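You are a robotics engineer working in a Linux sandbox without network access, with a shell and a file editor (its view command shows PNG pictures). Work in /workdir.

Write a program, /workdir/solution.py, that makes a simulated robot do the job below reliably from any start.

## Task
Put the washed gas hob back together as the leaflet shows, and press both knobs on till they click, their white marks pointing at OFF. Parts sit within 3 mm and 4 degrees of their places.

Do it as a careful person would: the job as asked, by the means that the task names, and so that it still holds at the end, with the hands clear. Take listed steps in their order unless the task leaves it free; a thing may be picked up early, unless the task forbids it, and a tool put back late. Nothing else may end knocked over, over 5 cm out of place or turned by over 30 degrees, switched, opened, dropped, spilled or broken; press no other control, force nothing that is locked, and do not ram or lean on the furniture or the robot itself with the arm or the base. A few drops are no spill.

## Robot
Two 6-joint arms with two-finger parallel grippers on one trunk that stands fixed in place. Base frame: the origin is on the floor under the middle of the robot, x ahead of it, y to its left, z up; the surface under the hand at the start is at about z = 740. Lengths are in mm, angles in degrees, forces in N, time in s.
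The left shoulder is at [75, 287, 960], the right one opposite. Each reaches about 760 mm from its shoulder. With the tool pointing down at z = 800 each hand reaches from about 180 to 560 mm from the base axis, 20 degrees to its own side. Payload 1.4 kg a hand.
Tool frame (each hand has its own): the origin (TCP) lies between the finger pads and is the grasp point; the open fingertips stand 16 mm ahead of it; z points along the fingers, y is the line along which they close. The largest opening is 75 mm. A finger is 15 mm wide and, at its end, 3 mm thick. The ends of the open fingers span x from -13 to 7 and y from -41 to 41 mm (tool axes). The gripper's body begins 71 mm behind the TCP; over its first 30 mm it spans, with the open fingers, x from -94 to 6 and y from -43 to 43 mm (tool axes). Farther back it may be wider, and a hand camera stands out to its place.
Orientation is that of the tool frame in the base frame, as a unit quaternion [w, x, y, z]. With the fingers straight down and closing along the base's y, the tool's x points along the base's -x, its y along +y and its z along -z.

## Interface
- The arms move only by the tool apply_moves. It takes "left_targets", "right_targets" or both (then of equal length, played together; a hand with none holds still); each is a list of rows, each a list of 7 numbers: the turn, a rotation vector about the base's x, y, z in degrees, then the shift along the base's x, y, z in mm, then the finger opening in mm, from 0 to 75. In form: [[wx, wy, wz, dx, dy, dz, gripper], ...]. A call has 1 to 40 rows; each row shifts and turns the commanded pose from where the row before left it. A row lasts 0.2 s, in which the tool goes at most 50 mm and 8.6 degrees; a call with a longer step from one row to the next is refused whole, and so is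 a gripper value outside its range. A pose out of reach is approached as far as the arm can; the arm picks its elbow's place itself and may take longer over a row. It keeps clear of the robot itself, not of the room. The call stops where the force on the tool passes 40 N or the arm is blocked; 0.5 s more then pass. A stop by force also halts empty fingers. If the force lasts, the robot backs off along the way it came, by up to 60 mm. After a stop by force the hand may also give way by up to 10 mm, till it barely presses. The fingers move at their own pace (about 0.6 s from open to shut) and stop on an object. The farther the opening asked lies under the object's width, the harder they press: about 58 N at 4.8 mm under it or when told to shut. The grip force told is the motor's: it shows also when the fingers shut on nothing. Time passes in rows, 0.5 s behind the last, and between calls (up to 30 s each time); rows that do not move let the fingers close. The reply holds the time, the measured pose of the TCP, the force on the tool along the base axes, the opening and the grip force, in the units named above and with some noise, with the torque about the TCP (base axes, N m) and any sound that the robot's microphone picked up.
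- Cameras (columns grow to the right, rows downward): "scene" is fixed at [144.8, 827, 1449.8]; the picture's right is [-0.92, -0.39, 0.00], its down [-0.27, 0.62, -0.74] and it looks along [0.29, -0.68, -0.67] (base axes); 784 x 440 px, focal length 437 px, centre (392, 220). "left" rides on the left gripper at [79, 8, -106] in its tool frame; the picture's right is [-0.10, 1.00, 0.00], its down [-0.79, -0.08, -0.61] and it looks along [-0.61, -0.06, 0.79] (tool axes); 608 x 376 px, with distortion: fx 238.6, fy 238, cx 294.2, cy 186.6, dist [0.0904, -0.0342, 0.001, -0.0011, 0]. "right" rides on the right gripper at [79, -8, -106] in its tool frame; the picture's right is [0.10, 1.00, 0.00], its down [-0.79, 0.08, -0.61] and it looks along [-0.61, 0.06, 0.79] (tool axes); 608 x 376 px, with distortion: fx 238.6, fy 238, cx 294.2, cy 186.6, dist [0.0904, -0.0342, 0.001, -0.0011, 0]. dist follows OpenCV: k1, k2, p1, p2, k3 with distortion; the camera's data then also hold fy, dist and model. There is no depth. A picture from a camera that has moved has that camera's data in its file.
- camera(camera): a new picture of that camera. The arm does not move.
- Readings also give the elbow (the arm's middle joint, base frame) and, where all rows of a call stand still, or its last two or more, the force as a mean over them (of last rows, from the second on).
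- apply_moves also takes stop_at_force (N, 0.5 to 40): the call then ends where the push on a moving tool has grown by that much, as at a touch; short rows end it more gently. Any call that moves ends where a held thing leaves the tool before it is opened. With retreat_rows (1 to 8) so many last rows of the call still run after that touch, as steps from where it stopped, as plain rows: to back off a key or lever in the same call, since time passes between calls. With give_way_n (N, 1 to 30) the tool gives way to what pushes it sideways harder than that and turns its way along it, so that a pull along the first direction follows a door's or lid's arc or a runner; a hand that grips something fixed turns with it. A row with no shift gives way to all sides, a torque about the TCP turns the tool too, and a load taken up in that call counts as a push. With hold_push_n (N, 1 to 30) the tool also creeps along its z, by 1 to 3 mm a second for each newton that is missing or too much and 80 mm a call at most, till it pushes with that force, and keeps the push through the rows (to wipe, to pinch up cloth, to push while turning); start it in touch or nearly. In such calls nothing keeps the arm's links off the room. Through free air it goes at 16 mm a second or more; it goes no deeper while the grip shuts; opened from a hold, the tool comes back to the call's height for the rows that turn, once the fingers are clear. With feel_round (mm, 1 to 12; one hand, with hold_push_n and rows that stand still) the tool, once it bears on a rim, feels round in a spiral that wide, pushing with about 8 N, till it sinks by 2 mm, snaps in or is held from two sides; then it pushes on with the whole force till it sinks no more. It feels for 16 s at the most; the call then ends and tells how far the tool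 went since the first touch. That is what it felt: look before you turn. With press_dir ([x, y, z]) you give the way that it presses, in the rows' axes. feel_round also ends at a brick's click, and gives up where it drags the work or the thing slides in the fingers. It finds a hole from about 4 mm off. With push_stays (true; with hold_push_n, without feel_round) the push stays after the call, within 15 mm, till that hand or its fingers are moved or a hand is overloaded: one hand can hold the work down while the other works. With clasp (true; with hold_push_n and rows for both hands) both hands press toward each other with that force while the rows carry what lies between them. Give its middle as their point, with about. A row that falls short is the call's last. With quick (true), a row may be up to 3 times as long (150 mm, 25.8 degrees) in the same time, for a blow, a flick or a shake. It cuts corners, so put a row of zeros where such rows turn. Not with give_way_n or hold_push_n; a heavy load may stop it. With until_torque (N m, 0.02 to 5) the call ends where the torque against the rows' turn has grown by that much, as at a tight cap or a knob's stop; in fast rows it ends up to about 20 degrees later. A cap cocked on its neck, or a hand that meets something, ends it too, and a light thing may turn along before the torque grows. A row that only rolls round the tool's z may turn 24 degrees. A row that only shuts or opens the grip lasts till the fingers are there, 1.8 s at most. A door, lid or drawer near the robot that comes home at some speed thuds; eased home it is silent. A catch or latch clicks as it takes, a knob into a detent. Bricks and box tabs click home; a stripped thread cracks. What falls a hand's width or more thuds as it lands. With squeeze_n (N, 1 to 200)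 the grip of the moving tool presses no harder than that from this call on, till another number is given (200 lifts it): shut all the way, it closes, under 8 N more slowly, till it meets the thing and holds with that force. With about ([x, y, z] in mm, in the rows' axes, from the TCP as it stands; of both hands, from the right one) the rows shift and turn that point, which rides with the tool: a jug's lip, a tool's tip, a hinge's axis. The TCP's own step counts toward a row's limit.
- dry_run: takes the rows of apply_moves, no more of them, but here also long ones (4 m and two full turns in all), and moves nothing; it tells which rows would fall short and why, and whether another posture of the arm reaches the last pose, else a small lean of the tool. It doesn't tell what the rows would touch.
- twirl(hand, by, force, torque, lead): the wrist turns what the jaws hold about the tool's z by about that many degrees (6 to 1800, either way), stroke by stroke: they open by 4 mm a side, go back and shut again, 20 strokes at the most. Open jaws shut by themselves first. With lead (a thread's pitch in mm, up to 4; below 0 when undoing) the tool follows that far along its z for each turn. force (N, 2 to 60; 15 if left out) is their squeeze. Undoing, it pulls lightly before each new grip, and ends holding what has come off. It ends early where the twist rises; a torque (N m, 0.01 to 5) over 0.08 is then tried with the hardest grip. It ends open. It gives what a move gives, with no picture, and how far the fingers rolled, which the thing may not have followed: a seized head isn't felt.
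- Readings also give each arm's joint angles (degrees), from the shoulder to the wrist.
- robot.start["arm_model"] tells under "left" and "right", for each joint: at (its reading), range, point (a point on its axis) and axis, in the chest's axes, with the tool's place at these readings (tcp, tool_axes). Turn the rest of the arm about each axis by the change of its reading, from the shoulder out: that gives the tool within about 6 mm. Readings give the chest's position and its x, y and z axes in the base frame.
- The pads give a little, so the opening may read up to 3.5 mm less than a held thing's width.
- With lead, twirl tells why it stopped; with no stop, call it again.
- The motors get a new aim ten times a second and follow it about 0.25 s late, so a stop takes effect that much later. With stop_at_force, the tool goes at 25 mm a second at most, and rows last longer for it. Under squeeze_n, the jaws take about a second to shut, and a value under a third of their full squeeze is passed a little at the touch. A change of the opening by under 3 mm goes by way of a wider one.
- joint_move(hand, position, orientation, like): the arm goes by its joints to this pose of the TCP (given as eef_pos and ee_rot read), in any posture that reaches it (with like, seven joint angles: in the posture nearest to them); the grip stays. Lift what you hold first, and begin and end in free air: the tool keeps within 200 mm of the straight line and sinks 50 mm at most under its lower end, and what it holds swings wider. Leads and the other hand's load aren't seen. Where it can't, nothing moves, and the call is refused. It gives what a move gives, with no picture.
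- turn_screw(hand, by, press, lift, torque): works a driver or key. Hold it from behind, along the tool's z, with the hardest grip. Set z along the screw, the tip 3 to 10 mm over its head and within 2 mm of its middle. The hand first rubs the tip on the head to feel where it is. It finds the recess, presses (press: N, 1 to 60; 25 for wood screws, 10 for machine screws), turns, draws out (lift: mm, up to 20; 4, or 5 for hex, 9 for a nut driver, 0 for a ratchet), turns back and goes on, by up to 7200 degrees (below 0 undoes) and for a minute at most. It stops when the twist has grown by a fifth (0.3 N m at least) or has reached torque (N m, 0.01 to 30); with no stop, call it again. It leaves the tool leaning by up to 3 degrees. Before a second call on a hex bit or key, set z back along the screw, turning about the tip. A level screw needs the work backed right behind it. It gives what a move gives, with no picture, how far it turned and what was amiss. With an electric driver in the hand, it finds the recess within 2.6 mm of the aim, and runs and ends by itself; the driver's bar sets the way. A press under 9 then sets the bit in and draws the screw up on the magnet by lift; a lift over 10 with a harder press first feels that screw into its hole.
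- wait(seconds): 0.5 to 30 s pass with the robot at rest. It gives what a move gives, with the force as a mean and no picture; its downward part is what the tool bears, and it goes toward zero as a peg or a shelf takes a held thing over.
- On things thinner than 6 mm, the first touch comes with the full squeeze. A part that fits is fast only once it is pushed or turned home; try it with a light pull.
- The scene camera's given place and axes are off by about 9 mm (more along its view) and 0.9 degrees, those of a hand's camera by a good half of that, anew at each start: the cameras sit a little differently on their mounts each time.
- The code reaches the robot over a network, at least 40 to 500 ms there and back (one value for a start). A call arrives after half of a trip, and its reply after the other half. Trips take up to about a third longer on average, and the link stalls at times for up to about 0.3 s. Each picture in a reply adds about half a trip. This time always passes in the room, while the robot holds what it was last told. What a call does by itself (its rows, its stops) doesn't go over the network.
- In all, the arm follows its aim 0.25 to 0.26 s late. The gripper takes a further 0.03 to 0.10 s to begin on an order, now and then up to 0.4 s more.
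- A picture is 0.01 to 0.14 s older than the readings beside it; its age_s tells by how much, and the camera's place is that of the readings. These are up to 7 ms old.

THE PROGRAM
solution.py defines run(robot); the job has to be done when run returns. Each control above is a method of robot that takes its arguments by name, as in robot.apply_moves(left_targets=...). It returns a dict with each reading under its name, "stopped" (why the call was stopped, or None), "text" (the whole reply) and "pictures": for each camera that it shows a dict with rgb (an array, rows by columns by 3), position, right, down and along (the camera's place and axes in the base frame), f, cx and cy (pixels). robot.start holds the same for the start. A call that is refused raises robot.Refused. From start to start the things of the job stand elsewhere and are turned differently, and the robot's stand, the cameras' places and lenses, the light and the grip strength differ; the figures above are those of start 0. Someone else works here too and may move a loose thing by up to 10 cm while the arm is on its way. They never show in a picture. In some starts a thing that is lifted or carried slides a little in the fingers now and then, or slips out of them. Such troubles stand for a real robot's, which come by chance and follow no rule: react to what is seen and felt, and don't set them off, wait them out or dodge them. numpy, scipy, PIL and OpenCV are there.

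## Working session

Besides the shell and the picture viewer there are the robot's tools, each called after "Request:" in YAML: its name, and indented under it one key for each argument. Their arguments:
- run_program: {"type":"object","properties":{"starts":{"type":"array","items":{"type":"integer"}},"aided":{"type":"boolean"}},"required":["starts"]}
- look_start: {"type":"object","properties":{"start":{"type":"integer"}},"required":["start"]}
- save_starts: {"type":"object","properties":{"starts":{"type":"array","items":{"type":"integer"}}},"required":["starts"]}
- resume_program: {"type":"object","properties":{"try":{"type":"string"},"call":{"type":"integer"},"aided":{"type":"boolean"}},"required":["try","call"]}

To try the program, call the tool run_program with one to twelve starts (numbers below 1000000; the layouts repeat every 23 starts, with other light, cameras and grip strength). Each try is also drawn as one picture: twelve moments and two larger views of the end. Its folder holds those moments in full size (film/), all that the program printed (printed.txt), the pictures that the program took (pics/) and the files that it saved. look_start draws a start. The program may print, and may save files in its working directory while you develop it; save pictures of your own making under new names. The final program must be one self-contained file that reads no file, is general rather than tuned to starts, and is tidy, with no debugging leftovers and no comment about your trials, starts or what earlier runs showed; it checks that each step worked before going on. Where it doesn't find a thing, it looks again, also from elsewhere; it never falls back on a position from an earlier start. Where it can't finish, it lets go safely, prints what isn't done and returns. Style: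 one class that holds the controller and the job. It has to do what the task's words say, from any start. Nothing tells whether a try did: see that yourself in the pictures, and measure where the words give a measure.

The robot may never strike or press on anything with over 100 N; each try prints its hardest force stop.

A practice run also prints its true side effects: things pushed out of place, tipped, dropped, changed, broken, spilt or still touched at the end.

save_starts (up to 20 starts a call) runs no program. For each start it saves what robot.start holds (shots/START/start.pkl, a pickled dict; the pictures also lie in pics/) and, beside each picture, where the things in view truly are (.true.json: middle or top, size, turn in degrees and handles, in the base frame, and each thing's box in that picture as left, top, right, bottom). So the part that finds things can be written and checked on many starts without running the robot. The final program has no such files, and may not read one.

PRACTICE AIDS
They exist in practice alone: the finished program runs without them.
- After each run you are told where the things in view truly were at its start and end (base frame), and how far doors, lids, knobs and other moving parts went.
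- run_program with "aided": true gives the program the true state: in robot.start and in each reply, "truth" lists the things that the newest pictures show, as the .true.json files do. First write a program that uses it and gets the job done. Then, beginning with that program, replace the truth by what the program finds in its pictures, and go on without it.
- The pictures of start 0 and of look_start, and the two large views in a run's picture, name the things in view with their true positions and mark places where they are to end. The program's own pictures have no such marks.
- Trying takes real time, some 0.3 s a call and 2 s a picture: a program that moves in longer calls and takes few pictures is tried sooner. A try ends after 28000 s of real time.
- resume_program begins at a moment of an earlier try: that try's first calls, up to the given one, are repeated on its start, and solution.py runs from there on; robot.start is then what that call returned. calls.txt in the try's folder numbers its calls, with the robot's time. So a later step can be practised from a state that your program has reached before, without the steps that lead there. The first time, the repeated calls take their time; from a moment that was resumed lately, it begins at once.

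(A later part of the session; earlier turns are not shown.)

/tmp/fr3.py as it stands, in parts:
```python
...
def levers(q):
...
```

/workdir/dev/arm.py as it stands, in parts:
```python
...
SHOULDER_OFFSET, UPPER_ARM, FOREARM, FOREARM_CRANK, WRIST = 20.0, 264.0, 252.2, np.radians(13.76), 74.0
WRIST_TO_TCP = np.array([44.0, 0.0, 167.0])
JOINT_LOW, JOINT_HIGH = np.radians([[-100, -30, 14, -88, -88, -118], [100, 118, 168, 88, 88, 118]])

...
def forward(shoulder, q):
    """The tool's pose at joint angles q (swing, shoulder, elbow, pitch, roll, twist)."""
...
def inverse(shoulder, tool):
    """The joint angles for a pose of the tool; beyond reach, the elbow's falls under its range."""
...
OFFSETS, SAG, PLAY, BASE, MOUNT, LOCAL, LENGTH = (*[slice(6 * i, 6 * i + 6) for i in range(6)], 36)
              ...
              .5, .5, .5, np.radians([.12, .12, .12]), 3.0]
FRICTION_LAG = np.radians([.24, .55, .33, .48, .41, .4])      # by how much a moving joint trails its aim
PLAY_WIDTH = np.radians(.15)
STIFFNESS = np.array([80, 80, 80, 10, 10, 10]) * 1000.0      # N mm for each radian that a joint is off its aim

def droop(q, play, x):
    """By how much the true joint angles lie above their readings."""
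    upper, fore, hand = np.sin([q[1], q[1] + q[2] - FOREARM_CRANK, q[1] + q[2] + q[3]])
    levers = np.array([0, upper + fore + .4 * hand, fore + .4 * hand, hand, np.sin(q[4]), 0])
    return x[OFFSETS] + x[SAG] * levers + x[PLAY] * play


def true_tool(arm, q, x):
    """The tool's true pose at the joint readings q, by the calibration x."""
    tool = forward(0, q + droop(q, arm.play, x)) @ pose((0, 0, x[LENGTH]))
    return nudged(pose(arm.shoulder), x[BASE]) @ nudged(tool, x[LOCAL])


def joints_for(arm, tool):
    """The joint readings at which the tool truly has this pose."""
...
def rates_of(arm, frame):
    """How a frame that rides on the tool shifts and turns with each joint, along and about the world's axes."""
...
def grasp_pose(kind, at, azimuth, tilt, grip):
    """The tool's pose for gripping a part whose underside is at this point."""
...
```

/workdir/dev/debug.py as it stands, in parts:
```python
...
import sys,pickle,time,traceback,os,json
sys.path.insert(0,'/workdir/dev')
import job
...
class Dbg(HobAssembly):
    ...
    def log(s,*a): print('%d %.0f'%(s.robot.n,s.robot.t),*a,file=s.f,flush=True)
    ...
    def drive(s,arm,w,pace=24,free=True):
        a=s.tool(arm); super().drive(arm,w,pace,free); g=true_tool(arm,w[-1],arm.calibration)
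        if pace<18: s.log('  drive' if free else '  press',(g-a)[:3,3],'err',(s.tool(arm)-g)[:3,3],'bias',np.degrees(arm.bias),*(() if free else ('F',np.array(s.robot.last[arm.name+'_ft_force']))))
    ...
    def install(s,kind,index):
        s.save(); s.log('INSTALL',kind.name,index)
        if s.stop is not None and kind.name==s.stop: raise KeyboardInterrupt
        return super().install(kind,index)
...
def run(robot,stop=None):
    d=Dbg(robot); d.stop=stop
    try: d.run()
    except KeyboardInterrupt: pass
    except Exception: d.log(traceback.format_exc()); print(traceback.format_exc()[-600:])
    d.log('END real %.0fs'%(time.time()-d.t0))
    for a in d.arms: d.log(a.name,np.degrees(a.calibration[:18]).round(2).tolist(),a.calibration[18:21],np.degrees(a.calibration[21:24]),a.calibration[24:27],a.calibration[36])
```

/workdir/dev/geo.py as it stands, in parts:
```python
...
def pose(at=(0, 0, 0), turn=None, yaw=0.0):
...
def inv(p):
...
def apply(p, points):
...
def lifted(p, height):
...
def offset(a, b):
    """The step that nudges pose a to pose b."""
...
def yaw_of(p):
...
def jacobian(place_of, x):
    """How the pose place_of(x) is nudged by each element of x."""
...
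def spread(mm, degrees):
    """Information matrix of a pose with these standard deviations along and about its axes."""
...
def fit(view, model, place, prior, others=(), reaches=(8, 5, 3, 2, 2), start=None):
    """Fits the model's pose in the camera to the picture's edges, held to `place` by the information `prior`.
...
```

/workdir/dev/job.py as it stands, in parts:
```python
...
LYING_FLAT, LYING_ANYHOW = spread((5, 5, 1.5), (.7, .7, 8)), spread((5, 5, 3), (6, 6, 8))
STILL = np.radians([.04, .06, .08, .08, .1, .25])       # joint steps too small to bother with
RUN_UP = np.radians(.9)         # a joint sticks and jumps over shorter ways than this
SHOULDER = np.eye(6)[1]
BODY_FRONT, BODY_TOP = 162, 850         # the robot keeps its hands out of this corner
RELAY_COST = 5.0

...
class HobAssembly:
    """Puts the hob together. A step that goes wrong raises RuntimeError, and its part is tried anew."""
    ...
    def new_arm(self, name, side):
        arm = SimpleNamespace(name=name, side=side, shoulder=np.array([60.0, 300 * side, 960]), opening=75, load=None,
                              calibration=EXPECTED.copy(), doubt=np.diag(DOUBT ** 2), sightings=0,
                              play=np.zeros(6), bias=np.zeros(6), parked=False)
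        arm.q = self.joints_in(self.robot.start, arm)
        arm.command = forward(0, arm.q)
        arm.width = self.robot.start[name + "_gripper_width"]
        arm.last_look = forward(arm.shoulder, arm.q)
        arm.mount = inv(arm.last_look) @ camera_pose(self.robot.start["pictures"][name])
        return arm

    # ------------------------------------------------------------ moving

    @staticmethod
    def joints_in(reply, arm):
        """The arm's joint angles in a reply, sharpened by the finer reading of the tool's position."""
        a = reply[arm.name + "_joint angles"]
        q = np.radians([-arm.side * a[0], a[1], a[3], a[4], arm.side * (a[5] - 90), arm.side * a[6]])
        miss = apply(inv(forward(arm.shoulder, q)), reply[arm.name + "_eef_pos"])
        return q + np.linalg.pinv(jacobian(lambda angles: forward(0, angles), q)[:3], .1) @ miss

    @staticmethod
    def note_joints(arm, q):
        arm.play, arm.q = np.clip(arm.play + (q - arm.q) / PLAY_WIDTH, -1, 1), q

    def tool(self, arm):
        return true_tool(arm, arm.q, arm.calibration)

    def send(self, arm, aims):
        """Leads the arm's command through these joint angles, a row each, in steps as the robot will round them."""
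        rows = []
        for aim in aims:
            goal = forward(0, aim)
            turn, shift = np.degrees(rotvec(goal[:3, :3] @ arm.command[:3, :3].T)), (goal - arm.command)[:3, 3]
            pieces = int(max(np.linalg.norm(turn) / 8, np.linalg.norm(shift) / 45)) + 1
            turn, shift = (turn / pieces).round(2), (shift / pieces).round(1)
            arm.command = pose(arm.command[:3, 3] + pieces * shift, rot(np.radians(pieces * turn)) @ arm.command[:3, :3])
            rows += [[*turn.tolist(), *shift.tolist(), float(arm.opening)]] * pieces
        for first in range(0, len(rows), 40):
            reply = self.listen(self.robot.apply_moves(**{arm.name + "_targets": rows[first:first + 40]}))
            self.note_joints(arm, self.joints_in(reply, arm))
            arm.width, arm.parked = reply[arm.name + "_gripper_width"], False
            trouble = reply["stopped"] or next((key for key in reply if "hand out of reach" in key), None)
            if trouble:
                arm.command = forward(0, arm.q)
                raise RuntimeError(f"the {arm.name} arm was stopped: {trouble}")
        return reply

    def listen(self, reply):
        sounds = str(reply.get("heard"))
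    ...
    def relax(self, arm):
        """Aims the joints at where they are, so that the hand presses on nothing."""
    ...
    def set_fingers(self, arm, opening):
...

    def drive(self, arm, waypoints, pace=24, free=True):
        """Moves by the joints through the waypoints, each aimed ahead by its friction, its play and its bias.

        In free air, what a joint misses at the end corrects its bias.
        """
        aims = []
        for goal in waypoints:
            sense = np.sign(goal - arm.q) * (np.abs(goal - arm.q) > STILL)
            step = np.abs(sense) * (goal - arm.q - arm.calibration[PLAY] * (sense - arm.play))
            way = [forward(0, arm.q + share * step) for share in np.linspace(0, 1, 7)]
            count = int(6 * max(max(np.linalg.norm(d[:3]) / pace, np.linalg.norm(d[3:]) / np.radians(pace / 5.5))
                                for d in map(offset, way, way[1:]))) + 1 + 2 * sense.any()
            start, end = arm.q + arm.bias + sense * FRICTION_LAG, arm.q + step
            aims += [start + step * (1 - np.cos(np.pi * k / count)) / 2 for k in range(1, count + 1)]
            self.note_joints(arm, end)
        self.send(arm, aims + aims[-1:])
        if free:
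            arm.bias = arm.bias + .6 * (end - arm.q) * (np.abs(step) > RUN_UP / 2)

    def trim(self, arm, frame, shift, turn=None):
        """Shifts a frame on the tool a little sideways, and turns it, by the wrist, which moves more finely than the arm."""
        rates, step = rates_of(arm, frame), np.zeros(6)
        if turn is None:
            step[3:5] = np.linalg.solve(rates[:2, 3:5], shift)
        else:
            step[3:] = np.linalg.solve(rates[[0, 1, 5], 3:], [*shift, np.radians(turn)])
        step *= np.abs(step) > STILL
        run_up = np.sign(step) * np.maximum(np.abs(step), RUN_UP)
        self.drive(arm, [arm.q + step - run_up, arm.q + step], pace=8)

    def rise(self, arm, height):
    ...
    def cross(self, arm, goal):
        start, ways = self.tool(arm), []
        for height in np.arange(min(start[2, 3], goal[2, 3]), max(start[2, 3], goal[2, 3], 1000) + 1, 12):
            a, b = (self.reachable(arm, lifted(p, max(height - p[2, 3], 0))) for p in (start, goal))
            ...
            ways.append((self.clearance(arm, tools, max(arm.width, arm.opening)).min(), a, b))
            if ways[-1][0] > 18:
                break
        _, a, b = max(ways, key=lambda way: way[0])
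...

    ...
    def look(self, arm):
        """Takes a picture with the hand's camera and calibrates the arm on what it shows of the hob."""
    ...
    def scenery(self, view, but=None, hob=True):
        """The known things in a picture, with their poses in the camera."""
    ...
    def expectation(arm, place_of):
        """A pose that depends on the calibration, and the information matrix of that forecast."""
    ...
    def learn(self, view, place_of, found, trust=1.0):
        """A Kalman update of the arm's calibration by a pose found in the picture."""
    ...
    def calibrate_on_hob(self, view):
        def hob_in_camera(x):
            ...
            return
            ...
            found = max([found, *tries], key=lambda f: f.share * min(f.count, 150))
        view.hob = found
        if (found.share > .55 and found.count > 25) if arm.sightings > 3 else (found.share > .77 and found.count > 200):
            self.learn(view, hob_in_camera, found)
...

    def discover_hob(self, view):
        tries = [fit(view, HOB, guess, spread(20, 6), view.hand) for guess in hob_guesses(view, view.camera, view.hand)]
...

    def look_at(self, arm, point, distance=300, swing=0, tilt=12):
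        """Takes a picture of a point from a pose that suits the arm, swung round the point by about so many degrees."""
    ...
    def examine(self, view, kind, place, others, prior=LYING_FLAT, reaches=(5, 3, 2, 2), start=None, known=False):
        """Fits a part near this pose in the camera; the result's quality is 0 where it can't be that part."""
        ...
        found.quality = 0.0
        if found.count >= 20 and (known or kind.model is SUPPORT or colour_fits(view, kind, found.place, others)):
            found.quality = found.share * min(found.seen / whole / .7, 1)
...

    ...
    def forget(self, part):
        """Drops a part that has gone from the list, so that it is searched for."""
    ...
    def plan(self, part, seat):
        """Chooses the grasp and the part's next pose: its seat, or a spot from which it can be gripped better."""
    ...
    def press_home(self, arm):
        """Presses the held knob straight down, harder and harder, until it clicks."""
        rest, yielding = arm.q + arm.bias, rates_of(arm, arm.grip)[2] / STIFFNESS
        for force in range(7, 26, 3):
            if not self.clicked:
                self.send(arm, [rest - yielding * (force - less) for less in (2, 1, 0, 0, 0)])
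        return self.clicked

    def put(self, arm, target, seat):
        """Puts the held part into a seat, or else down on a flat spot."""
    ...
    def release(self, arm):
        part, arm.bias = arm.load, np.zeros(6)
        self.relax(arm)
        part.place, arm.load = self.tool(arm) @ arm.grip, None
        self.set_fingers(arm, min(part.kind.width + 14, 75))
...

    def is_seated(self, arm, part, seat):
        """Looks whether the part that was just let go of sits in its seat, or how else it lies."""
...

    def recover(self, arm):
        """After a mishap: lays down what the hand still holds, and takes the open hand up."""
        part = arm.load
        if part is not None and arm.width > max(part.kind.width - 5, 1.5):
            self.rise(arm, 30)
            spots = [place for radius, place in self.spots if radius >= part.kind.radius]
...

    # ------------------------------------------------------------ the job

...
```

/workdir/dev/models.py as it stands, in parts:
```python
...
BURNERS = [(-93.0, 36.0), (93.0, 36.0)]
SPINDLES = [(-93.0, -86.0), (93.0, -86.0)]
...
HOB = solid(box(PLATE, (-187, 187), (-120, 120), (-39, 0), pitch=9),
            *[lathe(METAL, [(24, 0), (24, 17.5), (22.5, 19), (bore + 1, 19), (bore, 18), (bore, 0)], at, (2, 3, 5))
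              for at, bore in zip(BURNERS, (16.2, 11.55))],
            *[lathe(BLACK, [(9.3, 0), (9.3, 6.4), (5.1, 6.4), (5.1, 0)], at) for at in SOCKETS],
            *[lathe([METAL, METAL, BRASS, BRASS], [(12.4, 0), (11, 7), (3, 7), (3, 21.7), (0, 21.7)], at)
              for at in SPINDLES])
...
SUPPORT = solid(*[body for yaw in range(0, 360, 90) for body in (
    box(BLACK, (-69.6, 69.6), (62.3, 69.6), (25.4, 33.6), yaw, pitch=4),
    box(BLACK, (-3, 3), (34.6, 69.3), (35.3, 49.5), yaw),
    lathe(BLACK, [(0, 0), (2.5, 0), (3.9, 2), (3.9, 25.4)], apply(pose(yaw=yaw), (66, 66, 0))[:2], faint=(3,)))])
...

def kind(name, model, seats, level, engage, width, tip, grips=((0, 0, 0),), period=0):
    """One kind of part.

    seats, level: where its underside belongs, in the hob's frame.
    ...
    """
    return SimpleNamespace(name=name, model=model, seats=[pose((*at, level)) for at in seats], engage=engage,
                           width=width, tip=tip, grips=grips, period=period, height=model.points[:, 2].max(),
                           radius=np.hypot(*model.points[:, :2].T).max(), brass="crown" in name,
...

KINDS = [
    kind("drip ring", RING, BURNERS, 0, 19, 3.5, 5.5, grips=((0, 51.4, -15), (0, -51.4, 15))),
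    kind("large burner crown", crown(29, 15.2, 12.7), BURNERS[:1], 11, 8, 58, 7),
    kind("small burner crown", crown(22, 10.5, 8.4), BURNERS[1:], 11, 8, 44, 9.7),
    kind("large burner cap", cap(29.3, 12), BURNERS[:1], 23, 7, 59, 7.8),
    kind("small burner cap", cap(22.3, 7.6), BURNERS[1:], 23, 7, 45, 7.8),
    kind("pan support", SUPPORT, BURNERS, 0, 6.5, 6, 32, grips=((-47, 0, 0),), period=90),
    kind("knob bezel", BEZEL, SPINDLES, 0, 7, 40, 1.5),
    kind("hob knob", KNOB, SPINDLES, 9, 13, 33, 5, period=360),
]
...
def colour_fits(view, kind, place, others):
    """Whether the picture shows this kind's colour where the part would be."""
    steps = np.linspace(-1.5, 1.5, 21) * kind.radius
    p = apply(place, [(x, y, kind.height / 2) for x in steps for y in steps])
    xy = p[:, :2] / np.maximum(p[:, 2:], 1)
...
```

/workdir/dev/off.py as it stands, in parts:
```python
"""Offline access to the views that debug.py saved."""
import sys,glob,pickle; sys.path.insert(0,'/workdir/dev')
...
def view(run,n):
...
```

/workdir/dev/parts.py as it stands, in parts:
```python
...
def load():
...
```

```bash
cd /workdir; cat > dev/ed.py <<'E'
class Ed:
    def __init__(s,f): s.f='/workdir/dev/'+f; s.s=open(s.f).read()
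    def sub(s,a,b):
        assert s.s.count(a)==1,(s.s.count(a),a); s.s=s.s.replace(a,b); return s
    def between(s,a,b,new):
        assert s.s.count(a)==1,(s.s.count(a),a); i=s.s.index(a); j=s.s.index(b,i); s.s=s.s[:i]+new+s.s[j:]; return s
    def save(s): open(s.f,'w').write(s.s)
E
python3 - <<'E'
import sys; sys.path.insert(0,'/workdir/dev')
from ed import Ed
e=Ed('arm.py')
e.sub("JOINT_LOW, JOINT_HIGH = np.radians([[-100, -30, 14, -88, -88, -118], [100, 118, 168, 88, 88, 118]])",
"# The elbow is kept well bent, since a stretched arm is unsteady and falls short of its readings.\nJOINT_LOW, JOINT_HIGH = np.radians([[-100, -30, 31, -88, -88, -118], [100, 118, 168, 88, 88, 118]])")
e.sub("FRICTION_LAG = np.radians([.24, .55, .33, .48, .41, .4])      # by how much a moving joint trails its aim\n",
"SURPRISE = np.r_[np.zeros(18), 3, 3, 0, np.radians([0, 0, .7]), np.zeros(6), 3, 3, 3, np.radians([.4, .4, .4]), 0]\n")
e.between("def droop(q","def true_tool",'''def levers(q):
    """A measure of the arm's own weight on each joint."""
    upper, fore, hand = np.sin([q[1], q[1] + q[2] - FOREARM_CRANK, q[1] + q[2] + q[3]])
    return np.array([0, upper + fore + .4 * hand, fore + .4 * hand, hand, np.sin(q[4]), 0])


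def friction_lag(q):
    """By how much each moving joint trails its aim."""
    return np.radians([.24, .17 + .33 * levers(q)[1], .33, .47, .43, .38])


def yielding(q, point):
    """How far the joints give way for each newton that pulls this point of the tool down."""
    return -(forward(0, q)[2, :3] @ jacobian(lambda angles: forward(0, angles) @ pose(point), q)[:3]) / STIFFNESS


def droop(q, play, x):
    """By how much the true joint angles lie above their readings."""
    return x[OFFSETS] + x[SAG] * levers(q) + x[PLAY] * play


''').save()
e=Ed('models.py')
e.sub("def kind(name, model, seats, level, engage, width, tip, grips","def kind(name, model, weight, seats, level, engage, width, tip, grips")
e.sub('''    """One kind of part.
''','''    """One kind of part, with its weight in newtons.
''')
e.sub("SimpleNamespace(name=name, model=model, seats=[pose((*at, level)) for at in seats], engage=engage,\n                           width","SimpleNamespace(name=name, model=model, weight=weight, seats=[pose((*at, level)) for at in seats],\n                           engage=engage, width")
for a,w in (('RING, BURNERS',.6),('12.7), BURNERS',1.0),('8.4), BURNERS',.6),('12), BURNERS',1.2),('7.6), BURNERS',.6),('SUPPORT, BURNERS',2.4),('BEZEL, SPINDLES',.2),('KNOB, SPINDLES',.3)):
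    p,q=a.rsplit(', ',1); e.sub(a,f'{p}, {w}, {q}')
e.save()
e=Ed('job.py')
e.sub("play=np.zeros(6), bias=np.zeros(6), parked=False)","play=np.zeros(6), bias=np.radians([0, -.14, 0, -.07, 0, 0]), parked=False)")
e.between("    def drive(self","    def trim(self",'''    @staticmethod
    def bearing(arm, q):
        """The aim that holds the joints at these angles, with the load that the hand bears."""
        return q + arm.bias - (0 if arm.load is None else arm.load.kind.weight * yielding(q, arm.grip[:3, 3]))

    def drive(self, arm, waypoints, pace=24, free=True):
        """Moves by the joints through the waypoints, each aimed ahead by its friction, its play and its bias.

        In free air, what a joint misses at the end corrects its bias.
        """
        aims = []
        for goal in waypoints:
            sense = np.sign(goal - arm.q) * (np.abs(goal - arm.q) > STILL)
            step = np.abs(sense) * (goal - arm.q - arm.calibration[PLAY] * (sense - arm.play))
            way = [forward(0, arm.q + share * step) for share in np.linspace(0, 1, 7)]
            count = int(6 * max(max(np.linalg.norm(d[:3]) / pace, np.linalg.norm(d[3:]) / np.radians(pace / 5.5))
                                for d in map(offset, way, way[1:]))) + 1 + 2 * sense.any()
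            first, last = (self.bearing(arm, q) + sense * friction_lag(q) for q in (arm.q, arm.q + step))
            aims += [first + (last - first) * (1 - np.cos(np.pi * k / count)) / 2 for k in range(1, count + 1)]
            self.note_joints(arm, arm.q + step)
        end = arm.q
        self.send(arm, aims + aims[-1:])
        if free and np.linalg.norm((forward(0, end) - forward(0, arm.q))[:3, 3]) > 28:
            self.relax(arm)
            raise RuntimeError(f"the {arm.name} hand is held up on its way")
        if free:
            arm.bias = np.clip(arm.bias + .4 * (end - arm.q) * (np.abs(step) > RUN_UP / 2), -MOST_BIAS, MOST_BIAS)

''')
e.sub("SHOULDER = np.eye(6)[1]\n","MOST_BIAS = np.radians([.6, 1.2, 1.5, 1.8, 1, 1])\nSHOULDER = np.eye(6)[1]\n")
e.sub("            if ways[-1][0] > 18:","            if ways[-1][0] > 28:")
e.between("        view.hob = found\n","    def discover_hob",'''        elif found.share < .65 and found.seen > 90:
            doubt, arm.doubt = arm.doubt, arm.doubt + np.diag(SURPRISE ** 2)
            wider = fit(view, HOB, *self.expectation(arm, hob_in_camera), others, (12, 8, 5, 3, 2, 2))
            found, arm.doubt = (wider, arm.doubt) if wider.share > max(found.share + .2, .7) else (found, doubt)
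        view.hob = found
        if (found.share > .55 and found.count > 25) if arm.sightings > 3 else (found.share > .77 and found.count > 200):
            self.learn(view, hob_in_camera, found)
            arm.sightings += 1

''')
e.sub('''        rest, yielding = arm.q + arm.bias, rates_of(arm, arm.grip)[2] / STIFFNESS
''','''        rest, give = arm.q + arm.bias, yielding(arm.q, arm.grip[:3, 3])
''')
e.sub("[rest - yielding * (force - less)","[rest + give * (force - less)")
e.sub("        part, arm.bias = arm.load, np.zeros(6)\n        self.relax(arm)\n","        part = arm.load\n        self.relax(arm)\n")
e.save()
e=Ed('debug.py')
e.sub("a=s.tool(arm); super().drive(arm,w,pace,free);","a=s.tool(arm); q0=arm.q; b0=arm.bias; super().drive(arm,w,pace,free); s.rec.append(dict(n=s.robot.n,side=arm.side,q0=q0,w=w,bias=b0,aim=inverse(0,arm.command),q=arm.q,pace=pace,free=free,load=arm.load and arm.load.kind.name,at=arm.load and arm.grip[:3,3]));")
e.sub("        s.save(); s.log('INSTALL',kind.name,index)","        s.save(); s.log('INSTALL',kind.name,index,'real %.0f cpu %.0f'%(time.time()-s.t0,time.process_time())); pickle.dump(s.rec,open('rec.pkl','wb'))")
e.sub("    d.log('END real %.0fs'%(time.time()-d.t0))","    d.log('END real %.0fs cpu %.0f'%(time.time()-d.t0,time.process_time())); pickle.dump(d.rec,open('rec.pkl','wb'))")
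e.save()
E
cat > dev/plans.py <<'E'
"""Offline: plan all legs for the saved layouts from the truth."""
import sys,pickle,json,glob; sys.path.insert(0,'/workdir/dev')
from job import *
def layout(n):
    T={}
    for f in glob.glob(f'/workdir/shots/{n}/pics/*.true.json')+glob.glob(f'/workdir/shots/{n+23}/pics/*.true.json'):
        d=json.load(open(f)); d=d if isinstance(d,list) else d.get('things',d)
        for t in d:
            m=t.get('middle') or t.get('top'); T[(t['name'],round(m[0]/15),round(m[1]/15))]=(t['name'],np.array(m),t.get('turn',t.get('turned',t.get('yaw',0))))
    return list(T.values())
def setup(n):
    s=HobAssembly(SimpleNamespace(start=pickle.load(open(f'/workdir/shots/{n}/start.pkl','rb'))))
    for name,m,yaw in layout(n):
        if name=='gas hob': s.hob=pose((*m[:2],791),yaw=yaw); s.front=s.hob@pose(yaw=0 if s.hob[0,1]>0 else 180)
        for k in KINDS:
            if k.name==name: s.parts.append(SimpleNamespace(kind=k,place=pose((*m[:2],740),yaw=yaw),seat=None,flat=True))
    return s
if __name__=='__main__':
  for n in map(int,sys.argv[1:]):
    s=setup(n); out=[]
    for k in KINDS:
        for i,seat in enumerate(k.seats):
            s.tried=[]; seat=s.hob@seat; o=''
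            for leg in range(4):
                c=[p for p in s.parts if p.kind is k and p.seat is None]
                if not c: o='?'; break
                p=max(c,key=lambda p:apply(inv(s.hob),p.place[:3,3])[0]*k.seats[i][0,3])
                try: pl=s.plan(p,seat)
                except RuntimeError: o+='NONE'; p.place=seat; p.seat=i; break
                s.spots.append((k.radius,p.place)); p.place=pl.target; s.tried=[]
                T=grasp_pose(k,p.place[:3,3],yaw_of(p.place)+pl.bearing,pl.tilt,pl.grip); el=np.degrees(joints_for(pl.arm,lifted(T,15))[2])
                if pl.final: o+='%s%d/%.0f/e%.0f'%(pl.arm.name[0],pl.tilt,pl.cost,el); p.seat=i; break
                o+='R'
            out.append(o)
    print(n,s.hob[:2,3],*out)
E
ls shots/8 shots/8/pics; head -c 500 shots/8/pics/*scene*.true.json
```

```text
shots/8:
pics
start.pkl

shots/8/pics:
000_left.json
000_left.png
000_left.true.json
000_right.json
000_right.png
000_right.true.json
000_scene.json
000_scene.png
000_scene.true.json
{"time_s": 0.0, "things": [{"name": "gas hob", "centre": [621.0, -15.0, 776.0], "size": [380.0, 245.0, 73.0], "yaw": -90.0, "tilt": 0, "foot_top_z": [740.0, 813.0], "box": [237, 141, 397, 315]}, {"name": "drip ring", "centre": [484.0, 338.0, 748.0], "size": [112.0, 112.0, 16.0], "yaw": -165.0, "tilt": 0, "foot_top_z": [740.0, 756.0], "box": [278, 360, 329, 413]}, {"name": "large burner crown", "centre": [430.0, -268.0, 749.0], "size": [58.0, 58.0, 19.0], "yaw": -96.0, "tilt": 0, "foot_top_z": [7
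```

```bash
cd /workdir; sed -i "s/m=t.get('middle') or t.get('top')/m=t['centre']/; s/t.get('turn',t.get('turned',t.get('yaw',0)))/t['yaw']/" dev/plans.py; (python3 dev/plans.py $(seq 0 11) > /tmp/a.txt 2>&1 &) ; python3 dev/plans.py $(seq 12 22) > /tmp/b.txt 2>&1; sleep 5; cat /tmp/a.txt /tmp/b.txt
```

```text
0 [491.  98.] l11/0/e74 r11/1/e65 l20/1/e81 l27/3/e61 l20/3/e79 l27/1/e59 l20/1/e95 r20/1/e55 l11/1/e108 l20/1/e89 l3/1/e97 r11/2/e71
1 [615. -40.] l34/1/e59 r27/1/e57 Rl45/2/e56 r50/4/e78 l45/4/e54 r40/2/e58 l40/2/e60 r60/10/e103 l27/1/e74 r27/1/e87 Rl20/1/e57 r20/2/e62
2 [580. -61.] l27/1/e58 r20/0/e64 l45/3/e69 r34/2/e65 l40/3/e57 r34/2/e63 l34/2/e58 r34/1/e82 l20/1/e69 r11/0/e74 r27/2/e59 r3/5/e63
3 [492.  12.] l11/0/e68 r11/0/e64 l34/2/e90 r45/4/e108 l20/3/e62 r20/2/e66 l20/1/e81 r20/1/e80 l11/1/e95 r20/1/e105 l3/3/e93 r11/1/e92
4 [487. -27.] l11/1/e62 r11/0/e69 l40/3/e99 r34/2/e95 r40/4/e71 r20/2/e70 l20/1/e78 r20/0/e86 l34/2/e122 r20/0/e112 l3/3/e90 r11/1/e98
5 [593.  79.] l20/0/e62 r34/1/e59 Rl34/1/e62 l45/4/e50 l34/2/e60 r45/3/e57 l50/5/e103 r40/2/e59 l11/0/e71 l27/1/e67 l11/2/e68 r27/3/e62
6 [548.  27.] l11/0/e62 r20/0/e65 l45/3/e95 r45/3/e84 l27/2/e61 r34/2/e63 l20/1/e65 r27/1/e65 l20/1/e96 r11/0/e70 l11/2/e80 r11/2/e69
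7 [451. -33.] l11/1/e74 r11/0/e82 l11/2/e54 r34/2/e108 l-5/4/e57 r-12/3/e70 l20/1/e86 r20/1/e99 l20/1/e111 r11/1/e111 l-12/3/e76 r20/1/e120
8 [621. -15.] l34/1/e57 r27/1/e58 l50/6/e68 Rr45/3/e63 l45/4/e57 r45/2/e62 l40/2/e64 r34/1/e57 l20/0/e62 r20/0/e68 l20/2/e58 r20/2/e61
9 [526. -19.] l11/0/e63 r11/0/e60 r40/4/e54 l45/5/e48 l27/2/e64 r27/1/e66 l20/1/e65 r20/0/e70 l11/0/e81 r20/1/e100 r27/2/e69 r20/2/e97
10 [540.  14.] l11/0/e62 r11/0/e63 l50/5/e102 r34/2/e71 l27/2/e62 r27/2/e53 l20/1/e66 r27/1/e72 l11/0/e82 r11/0/e76 l20/1/e94 r11/1/e75
11 [572.  15.] l20/0/e65 r20/1/e58 Rl34/1/e62 r50/4/e87 l34/2/e61 r34/2/e57 l34/2/e78 r27/1/e59 l27/1/e97 r20/0/e82 l11/2/e68 r27/2/e90
12 [658.  -8.] r20/1/e63 l20/1/e59 r34/1/e55 l34/3/e51 Rr34/3/e53 l40/2/e64 r27/1/e57 l27/1/e53 NONE NONE NONE NONE
13 [586. -69.] l27/1/e57 r20/1/e63 r45/4/e53 r40/3/e74 l40/3/e54 r34/1/e60 l40/2/e65 r45/3/e97 r27/1/e70 r11/0/e71 r27/1/e68 r11/1/e70
14 [597.  34.] l20/1/e58 r27/1/e58 l40/2/e69 r50/5/e73 l34/3/e53 r45/3/e63 l27/1/e58 r34/1/e56 l11/0/e63 r20/0/e68 l20/1/e80 r20/1/e62
15 [545.  49.] l11/0/e59 r20/1/e60 l27/1/e67 r40/3/e74 l27/2/e65 r34/2/e61 l20/1/e69 r27/1/e61 l11/0/e86 r20/1/e83 l11/2/e84 r11/1/e65
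16 [588. -21.] l27/1/e59 r20/0/e59 l45/4/e72 r34/2/e56 l40/3/e61 r34/2/e54 l40/2/e76 r27/1/e59 l20/0/e74 r11/0/e64 l20/1/e72 r11/2/e62
17 [418. 102.] l11/0/e104 r11/1/e61 l34/5/e125 l-12/4/e58 l-5/4/e80 r20/1/e65 l20/1/e116 r20/1/e78 l3/4/e120 l-5/5/e80 l-5/3/e109 r11/1/e90
18 [573.   0.] l20/0/e62 r20/1/e60 l45/3/e85 l50/7/e41 l34/3/e64 r34/2/e52 l34/2/e76 r50/4/e98 l20/0/e85 r11/0/e64 l11/1/e67 r11/1/e62
19 [508.  70.] l11/0/e71 r20/0/e60 l34/2/e94 l34/2/e62 l20/2/e69 r27/1/e57 l20/1/e86 r20/1/e57 l20/0/e112 r20/1/e90 l3/4/e95 r11/1/e73
20 [480.  -3.] l11/0/e72 r11/0/e65 l34/2/e96 r40/3/e103 l20/2/e71 r20/1/e69 l20/1/e85 r20/0/e84 l20/0/e109 r27/1/e119 l20/1/e109 r11/1/e97
21 [658.   2.] l40/2/e57 r45/2/e60 l50/5/e53 Rr55/4/e61 l50/6/e52 r50/5/e48 l45/3/e61 r45/2/e59 l27/1/e65 r27/1/e63 l27/1/e63 r27/1/e61
22 [536. -19.] l20/0/e66 r11/0/e65 r45/4/e60 l50/6/e56 l27/2/e58 r27/1/e62 l40/3/e93 r20/0/e66 l20/1/e92 r11/0/e83 l3/3/e75 r11/1/e82
```

```bash
cd /workdir; python3 - <<'E'
import cv2,json,numpy as np
a=cv2.imread('shots/12/pics/000_scene.png'); a=(255*(a/255)**.6).astype('u1')
cv2.imwrite('/tmp/p.png',cv2.resize(a[20:420,130:530],None,fx=2.6,fy=2.6,interpolation=cv2.INTER_CUBIC))
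for t in json.load(open('shots/12/pics/000_scene.true.json'))['things']: print(t['name'],t['centre'],t['yaw'],t['size'])
E
```

```text
gas hob [658.0, -8.0, 776.0] 90.0 [380.0, 245.0, 73.0]
drip ring [455.0, 468.0, 748.0] 40.0 [112.0, 112.0, 16.0]
large burner crown [414.0, -211.0, 749.0] -79.0 [58.0, 58.0, 19.0]
large burner cap [467.0, 313.0, 748.0] -78.0 [59.0, 59.0, 16.0]
pan support [636.0, 392.0, 765.0] 165.0 [140.0, 140.0, 50.0]
knob bezel [412.0, 156.0, 744.0] -27.0 [40.0, 40.0, 9.0]
drip ring [462.0, -353.0, 748.0] 87.0 [112.0, 112.0, 16.0]
small burner crown [386.0, 293.0, 749.0] 177.0 [44.0, 44.0, 19.0]
small burner cap [476.0, -94.0, 748.0] -112.0 [45.0, 45.0, 16.0]
pan support [636.0, -321.0, 765.0] 80.0 [140.0, 140.0, 50.0]
knob bezel [427.0, -25.0, 744.0] -100.0 [40.0, 40.0, 9.0]
hob knob [445.0, 41.0, 755.0] -47.0 [34.0, 32.0, 30.0]
hob knob [487.0, -182.0, 755.0] 55.0 [34.0, 32.0, 30.0]
```

View /tmp/p.png

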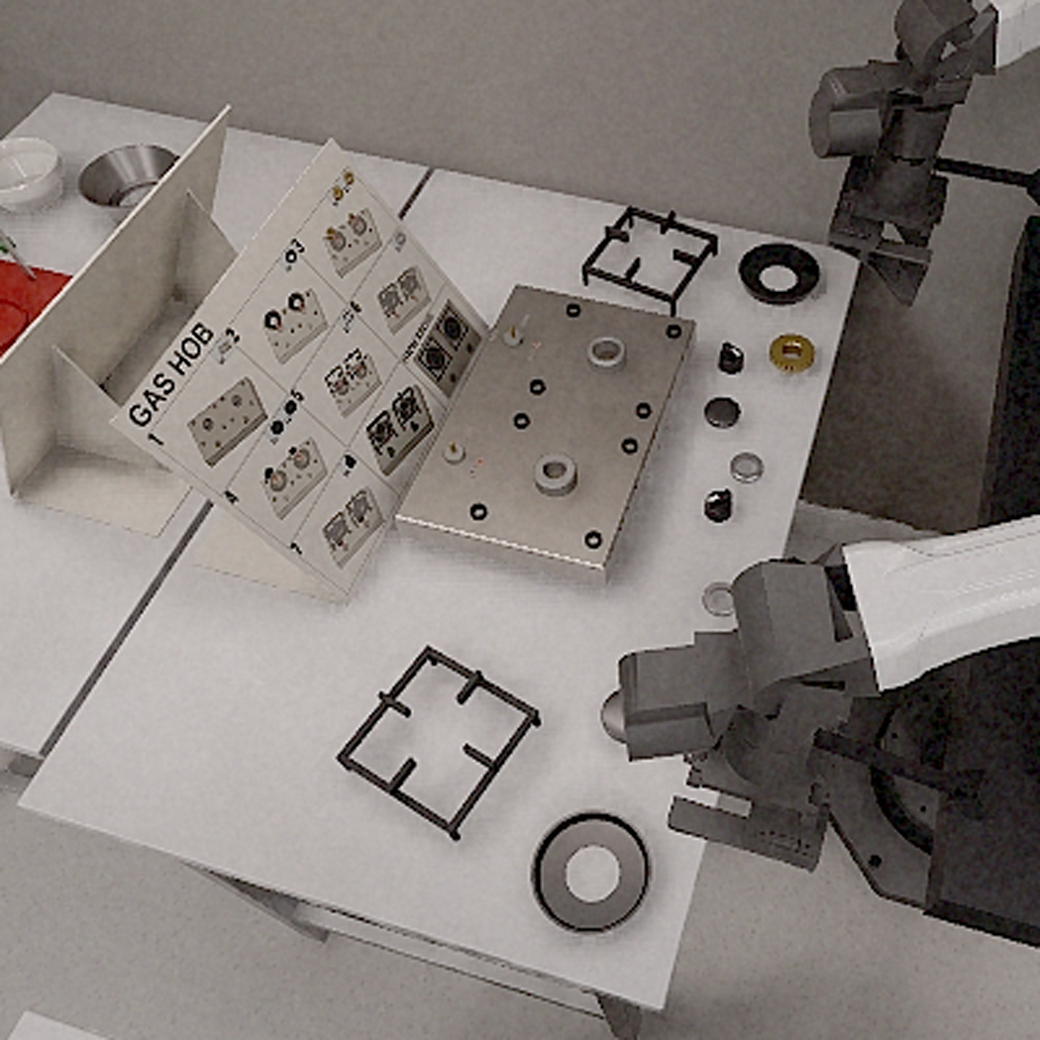

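```bash
cd /workdir; grep -h "SEATED hob knob\|PRESSED" runs/020_start{3,17}/log.txt; python3 - <<'E'
import sys; sys.path.insert(0,'/workdir/dev')
from ed import Ed
e=Ed('job.py')
e.sub("RELAY_COST = 5.0","RELAY_COST = 4.0")
e.sub("if found.count >= 20 and (known or kind.model is SUPPORT or colour_fits(view, kind, found.place, others)):",
"if known and found.count >= 10 or found.count >= 20 and colour_fits(view, kind, found.place, others):")
e.between("    def is_seated(self","    # ------------------------------------------------------------ the job",'''    def measure_in_seat(self, view, part, seat):
        """Measures a part at its seat. Gives the quality of the find, and whether it puts the part amiss."""
        kind, others, place = part.kind, self.scenery(view, but=part), inv(view.camera) @ seat
        snug = self.examine(view, kind, place, others, spread(.7, 1), (3, 2, 2), known=True)
        starts = [inv(view.camera) @ part.place] + [place @ pose(yaw=turn) for turn in (-10, 10) * (kind.period == 360)]
        loose = max((self.examine(view, kind, place, others, LYING_ANYHOW, (8, 5, 3, 2, 2), start, known=True)
                     for start in starts), key=lambda f: f.quality)
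        found = loose if loose.quality > max(snug.quality + .12, .45) else snug
        part.place, miss = view.camera @ found.place, offset(place, found.place)
        return found.quality, np.linalg.norm(miss[:3]) > 2.6 or np.degrees(np.linalg.norm(miss[3:])) > 3.3

    def is_seated(self, arm, part, seat):
        """Whether the part that went down into its seat still looks right; in doubt, a second view decides."""
        quality, amiss = self.measure_in_seat(self.look(arm), part, seat)
        if amiss or quality < .45:
            view = self.look_at(arm, seat[:3, 3], 220)
            amiss = self.measure_in_seat(view, part, seat)[1] if view else amiss
        return not amiss

    def recover(self, arm):
        """After a mishap: lays down what the hand still holds, and takes the open hand up."""
        part = arm.load
        if part is not None and arm.width > max(part.kind.width - 5, 1.5):
            spots = [place for radius, place in self.spots if radius >= part.kind.radius]
            try:
                self.rise(arm, 30)
                self.put(arm, part.place if part.flat else spots[-1], seat=False)
            finally:
                if arm.load is not None:
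                    self.release(arm)
        elif not arm.parked:
            if part is not None:
                part.place, arm.load = self.tool(arm) @ arm.grip, None
                self.forget(part)
            self.set_fingers(arm, max(arm.opening, min(arm.width + 14, 75)))
            self.rise(arm, 40)

''').save()
e=Ed('models.py')
e.sub('''    steps = np.linspace(-1.5, 1.5, 21) * kind.radius
''','''    if kind.model is SUPPORT:
        return True
    steps = np.linspace(-1.5, 1.5, 21) * kind.radius
''').save()
E
cat > solution.py <<'E'
import sys; sys.path.insert(0,'/workdir/dev'); import debug
def run(robot): debug.run(robot,stop=None)
E
python3 -c "
import sys; sys.path.insert(0,'/workdir/dev'); import debug"
```

```text
362 753 PRESSED True [-0.69, 0.92, 11.03]
366 758 SEATED hob knob True [-0.0 -0.1 0.0 | -0.3 -0.2 -0.0]
390 807 PRESSED True [1.03, 1.0, 10.33]
394 812 SEATED hob knob True [-0.2 0.1 -0.0 | -0.2 -0.2 -0.1]
307 665 PRESSED False [0.28, -0.19, 20.48]
319 685 PRESSED True [0.06, -0.76, 12.22]
323 690 SEATED hob knob True [-0.1 -0.1 -0.1 | -0.0 0.0 0.1]
352 746 PRESSED True [-0.2, 0.62, 7.39]
356 751 SEATED hob knob True [0.2 -0.1 -0.1 | -0.3 -0.0 -0.2]
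```

Request:
run_program:
  starts: [8]
  aided: true

```text
start 8: the program ran to its end; ended at 800 s after 405 calls; force stops 0; side effects: none; picture: runs/023_start8/film.png
truly, at the start (base frame, mm): gas hob middle [621.0, -15.0, 776.0], turned -90.0 degrees; drip ring middle [484.0, 338.0, 748.0], turned -165.0 degrees; large burner crown middle [430.0, -268.0, 749.0], turned -96.0 degrees; large burner cap middle [402.0, 188.0, 748.0], turned 7.0 degrees; pan support middle [659.0, 299.0, 765.0], turned -108.0 degrees; knob bezel middle [442.0, 89.0, 744.0], turned 140.0 degrees; drip ring middle [492.0, -433.0, 748.0], turned -106.0 degrees; small burner crown middle [502.0, 224.0, 749.0], turned 45.0 degrees; small burner cap middle [443.0, -186.0, 748.0], turned -61.0 degrees; pan support middle [676.0, -327.0, 765.0], turned 101.0 degrees; knob bezel middle [417.0, -103.0, 744.0], turned 168.0 degrees; hob knob middle [433.0, 11.0, 755.0], turned 160.0 degrees; hob knob middle [527.0, -305.0, 755.0], turned 165.0 degrees
truly, at the end (base frame, mm): gas hob middle [621.0, -15.0, 776.0], turned -90.0 degrees; drip ring middle [655.0, 78.0, 798.0], turned 176.0 degrees; large burner crown middle [655.0, 78.0, 811.0], turned -61.0 degrees; large burner cap middle [656.0, 78.0, 822.0], turned 37.0 degrees; pan support middle [655.0, 79.0, 815.0], turned -90.0 degrees; knob bezel middle [534.0, 78.0, 794.0], turned 119.0 degrees; drip ring middle [656.0, -108.0, 798.0], turned -42.0 degrees; small burner crown middle [655.0, -108.0, 811.0], turned 45.0 degrees; small burner cap middle [655.0, -108.0, 822.0], turned -61.0 degrees; pan support middle [655.0, -107.0, 815.0], turned 90.0 degrees; knob bezel middle [534.0, -108.0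, 794.0], turned 157.0 degrees; hob knob middle [533.0, 78.0, 814.0], turned -90.0 degrees; hob knob middle [533.0, -108.0, 814.0], turned -92.0 degrees
The hob is put together.
```

```bash
cd /workdir; cat > dev/build.py <<'E'
"""Concatenates the sources into the self-contained solution.py."""
import re
HEAD='''"""Puts a gas hob back together with two soft arms.

The hand cameras fit edge models of the hob and its parts to each picture. The hob also serves as the
calibration target that tells where each hand truly is. Every part is picked, lined up over its seat by
sight, lowered and checked, in the order of the leaflet; the knobs are pressed on till they click.
"""
'''
parts=[re.sub(r'^from (geo|arm|models) import \*\n','',open(f'/workdir/dev/{n}.py').read(),flags=re.M).strip('\n') for n in ('geo','models','arm','job')]
open('/workdir/solution.py','w').write(HEAD+'\n\n\n'.join(parts)+'\n')
E
cat > dev/usedev.sh <<'E'
cat > /workdir/solution.py <<'F'
import sys; sys.path.insert(0,'/workdir/dev'); import debug
def run(robot): debug.run(robot,stop=None)
F
E
python3 dev/build.py; python3 -c "import solution"; wc solution.py; cp solution.py dev/solution_v1.py
grep -E "PLAN|TROUBLE|SEATED|SEARCH|RECOVER|SLID|heard|PRESSED|INSTALL|END" runs/023_start8/log.txt | cut -c1-130
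```

```text
 1277  8659 68291 solution.py
31 75 INSTALL drip ring 0 real 75 cpu 42
31 75 PLAN drip ring left grip (0, 51.4, -15) tilt 34 az 30 -> 10 cost 1.1 final [653.4  76.8 791. ] 0.4s
46 130   load q 0.26 0.87 SLID [1.5 0.5 3.0 | -3.9 -1.5 -0.0] 
57 151 SEATED drip ring True [-0.2 -0.6 -0.4 | -0.0 -0.1 -0.0]
57 151 INSTALL drip ring 1 real 112 cpu 45
57 151 PLAN drip ring right grip (0, 51.4, -15) tilt 27 az 0 -> 60 cost 0.7 final [ 652.8 -109.2  791. ] 0.4s
68 174   load q 0.29 0.70 SLID [3.8 0.0 1.8 | -2.1 0.3 0.0] 
81 197 SEATED drip ring True [0.9 -0.8 -0.2 | 0.0 0.1 0.0]
81 197 INSTALL large burner crown 0 real 142 cpu 48
81 197 PLAN large burner crown left grip (0, 0, 0) tilt 50 az -60 -> -20 cost 6.2 final [653.4  76.8 802. ] 0.7s
114 263 SEATED large burner crown True [-0.3 -0.2 0.6 | -0.2 -0.3 -0.0]
114 263 INSTALL small burner crown 0 real 183 cpu 51
114 263 PLAN small burner crown left grip (0, 0, 0) tilt 34 az -50 -> -40 cost 8.0 RELAY [531.1 -15.8 791. ] 0.9s
134 296 PLAN small burner crown right grip (0, 0, 0) tilt 40 az 30 -> 20 cost 2.5 final [ 652.8 -109.2  802. ] 0.2s
157 340   load q 0.49 0.70 SLID [-0.6 -0.1 -1.0 | -0.4 1.0 0.0] off [0.3 -0.1 -0.6 | -0.8 1.1 -0.1]
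161 346 SEATED small burner crown True [0.4 -0.2 0.4 | 0.1 0.2 0.0]
161 346 INSTALL large burner cap 0 real 242 cpu 57
161 346 PLAN large burner cap left grip (0, 0, 0) tilt 45 az -50 -> -20 cost 4.2 final [653.4  76.8 814. ] 0.2s
184 390 SEATED large burner cap True [-0.1 -0.3 0.0 | 0.1 0.0 0.0]
184 390 INSTALL small burner cap 0 real 271 cpu 59
184 390 PLAN small burner cap right grip (0, 0, 0) tilt 40 az 20 -> 20 cost 2.1 final [ 652.8 -109.2  814. ] 0.2s
197 422   load q 0.44 0.82 SLID [-1.1 -0.2 -0.3 | -1.0 1.8 -0.0] off [-0.2 -1.7 9.0 | -0.9 1.5 -0.4]
205 433 SEATED small burner cap True [0.0 0.1 0.1 | 0.0 0.0 -0.0]
205 433 INSTALL pan support 0 real 298 cpu 62
205 433 PLAN pan support left grip (-47, 0, 0) tilt 40 az -18 -> -0 cost 2.2 final [653.4  76.8 791. ] 0.0s
239 494 SEATED pan support True [-0.9 1.2 -0.6 | -0.1 0.0 -0.0]
239 494 INSTALL pan support 1 real 346 cpu 66
239 494 PLAN pan support right grip (-47, 0, 0) tilt 34 az 11 -> -0 cost 1.0 final [ 652.8 -109.2  791. ] 0.0s
275 558 SEATED pan support True [-0.5 0.6 -0.6 | -0.0 0.0 -0.2]
275 558 INSTALL knob bezel 0 real 394 cpu 71
275 558 PLAN knob bezel left grip (0, 0, 0) tilt 20 az 0 -> -20 cost 0.5 final [531.4  77.2 791. ] 0.3s
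304 609 SEATED knob bezel True [0.5 0.3 0.3 | -0.1 0.1 0.0]
304 609 INSTALL knob bezel 1 real 429 cpu 74
304 609 PLAN knob bezel right grip (0, 0, 0) tilt 20 az 30 -> 20 cost 0.3 final [ 530.8 -108.8  791. ] 0.3s
333 660 SEATED knob bezel True [0.5 0.1 0.2 | -0.0 0.0 -0.0]
333 660 INSTALL hob knob 0 real 465 cpu 78
333 660 PLAN hob knob left grip (0, 0, 0) tilt 20 az -99 -> 10 cost 2.2 final [531.4  77.2 800. ] 0.3s
358 712   REPLY ['heard: snap']
358 712 PRESSED True [0.68, 0.15, 11.46]
362 718 SEATED hob knob True [0.1 0.2 0.4 | -0.2 -0.1 -0.1]
362 718 INSTALL hob knob 1 real 510 cpu 81
362 718 PLAN hob knob right grip (0, 0, 0) tilt 20 az -46 -> 60 cost 1.7 final [ 530.8 -108.8  800. ] 0.2s
382 760   load q 0.64 0.76 SLID [-0.2 0.4 1.5 | -0.5 -1.6 0.6] off [-0.3 0.1 23.2 | -0.5 -0.7 0.4]
397 782   REPLY ['heard: snap']
397 782 PRESSED True [1.4, 0.74, 11.6]
401 787 SEATED hob knob True [0.1 -0.1 0.1 | -0.1 -0.2 0.1]
401 787 RECOVER left None 47.5
402 790 RECOVER right None 47.1
405 800 END real 574s cpu 86
```

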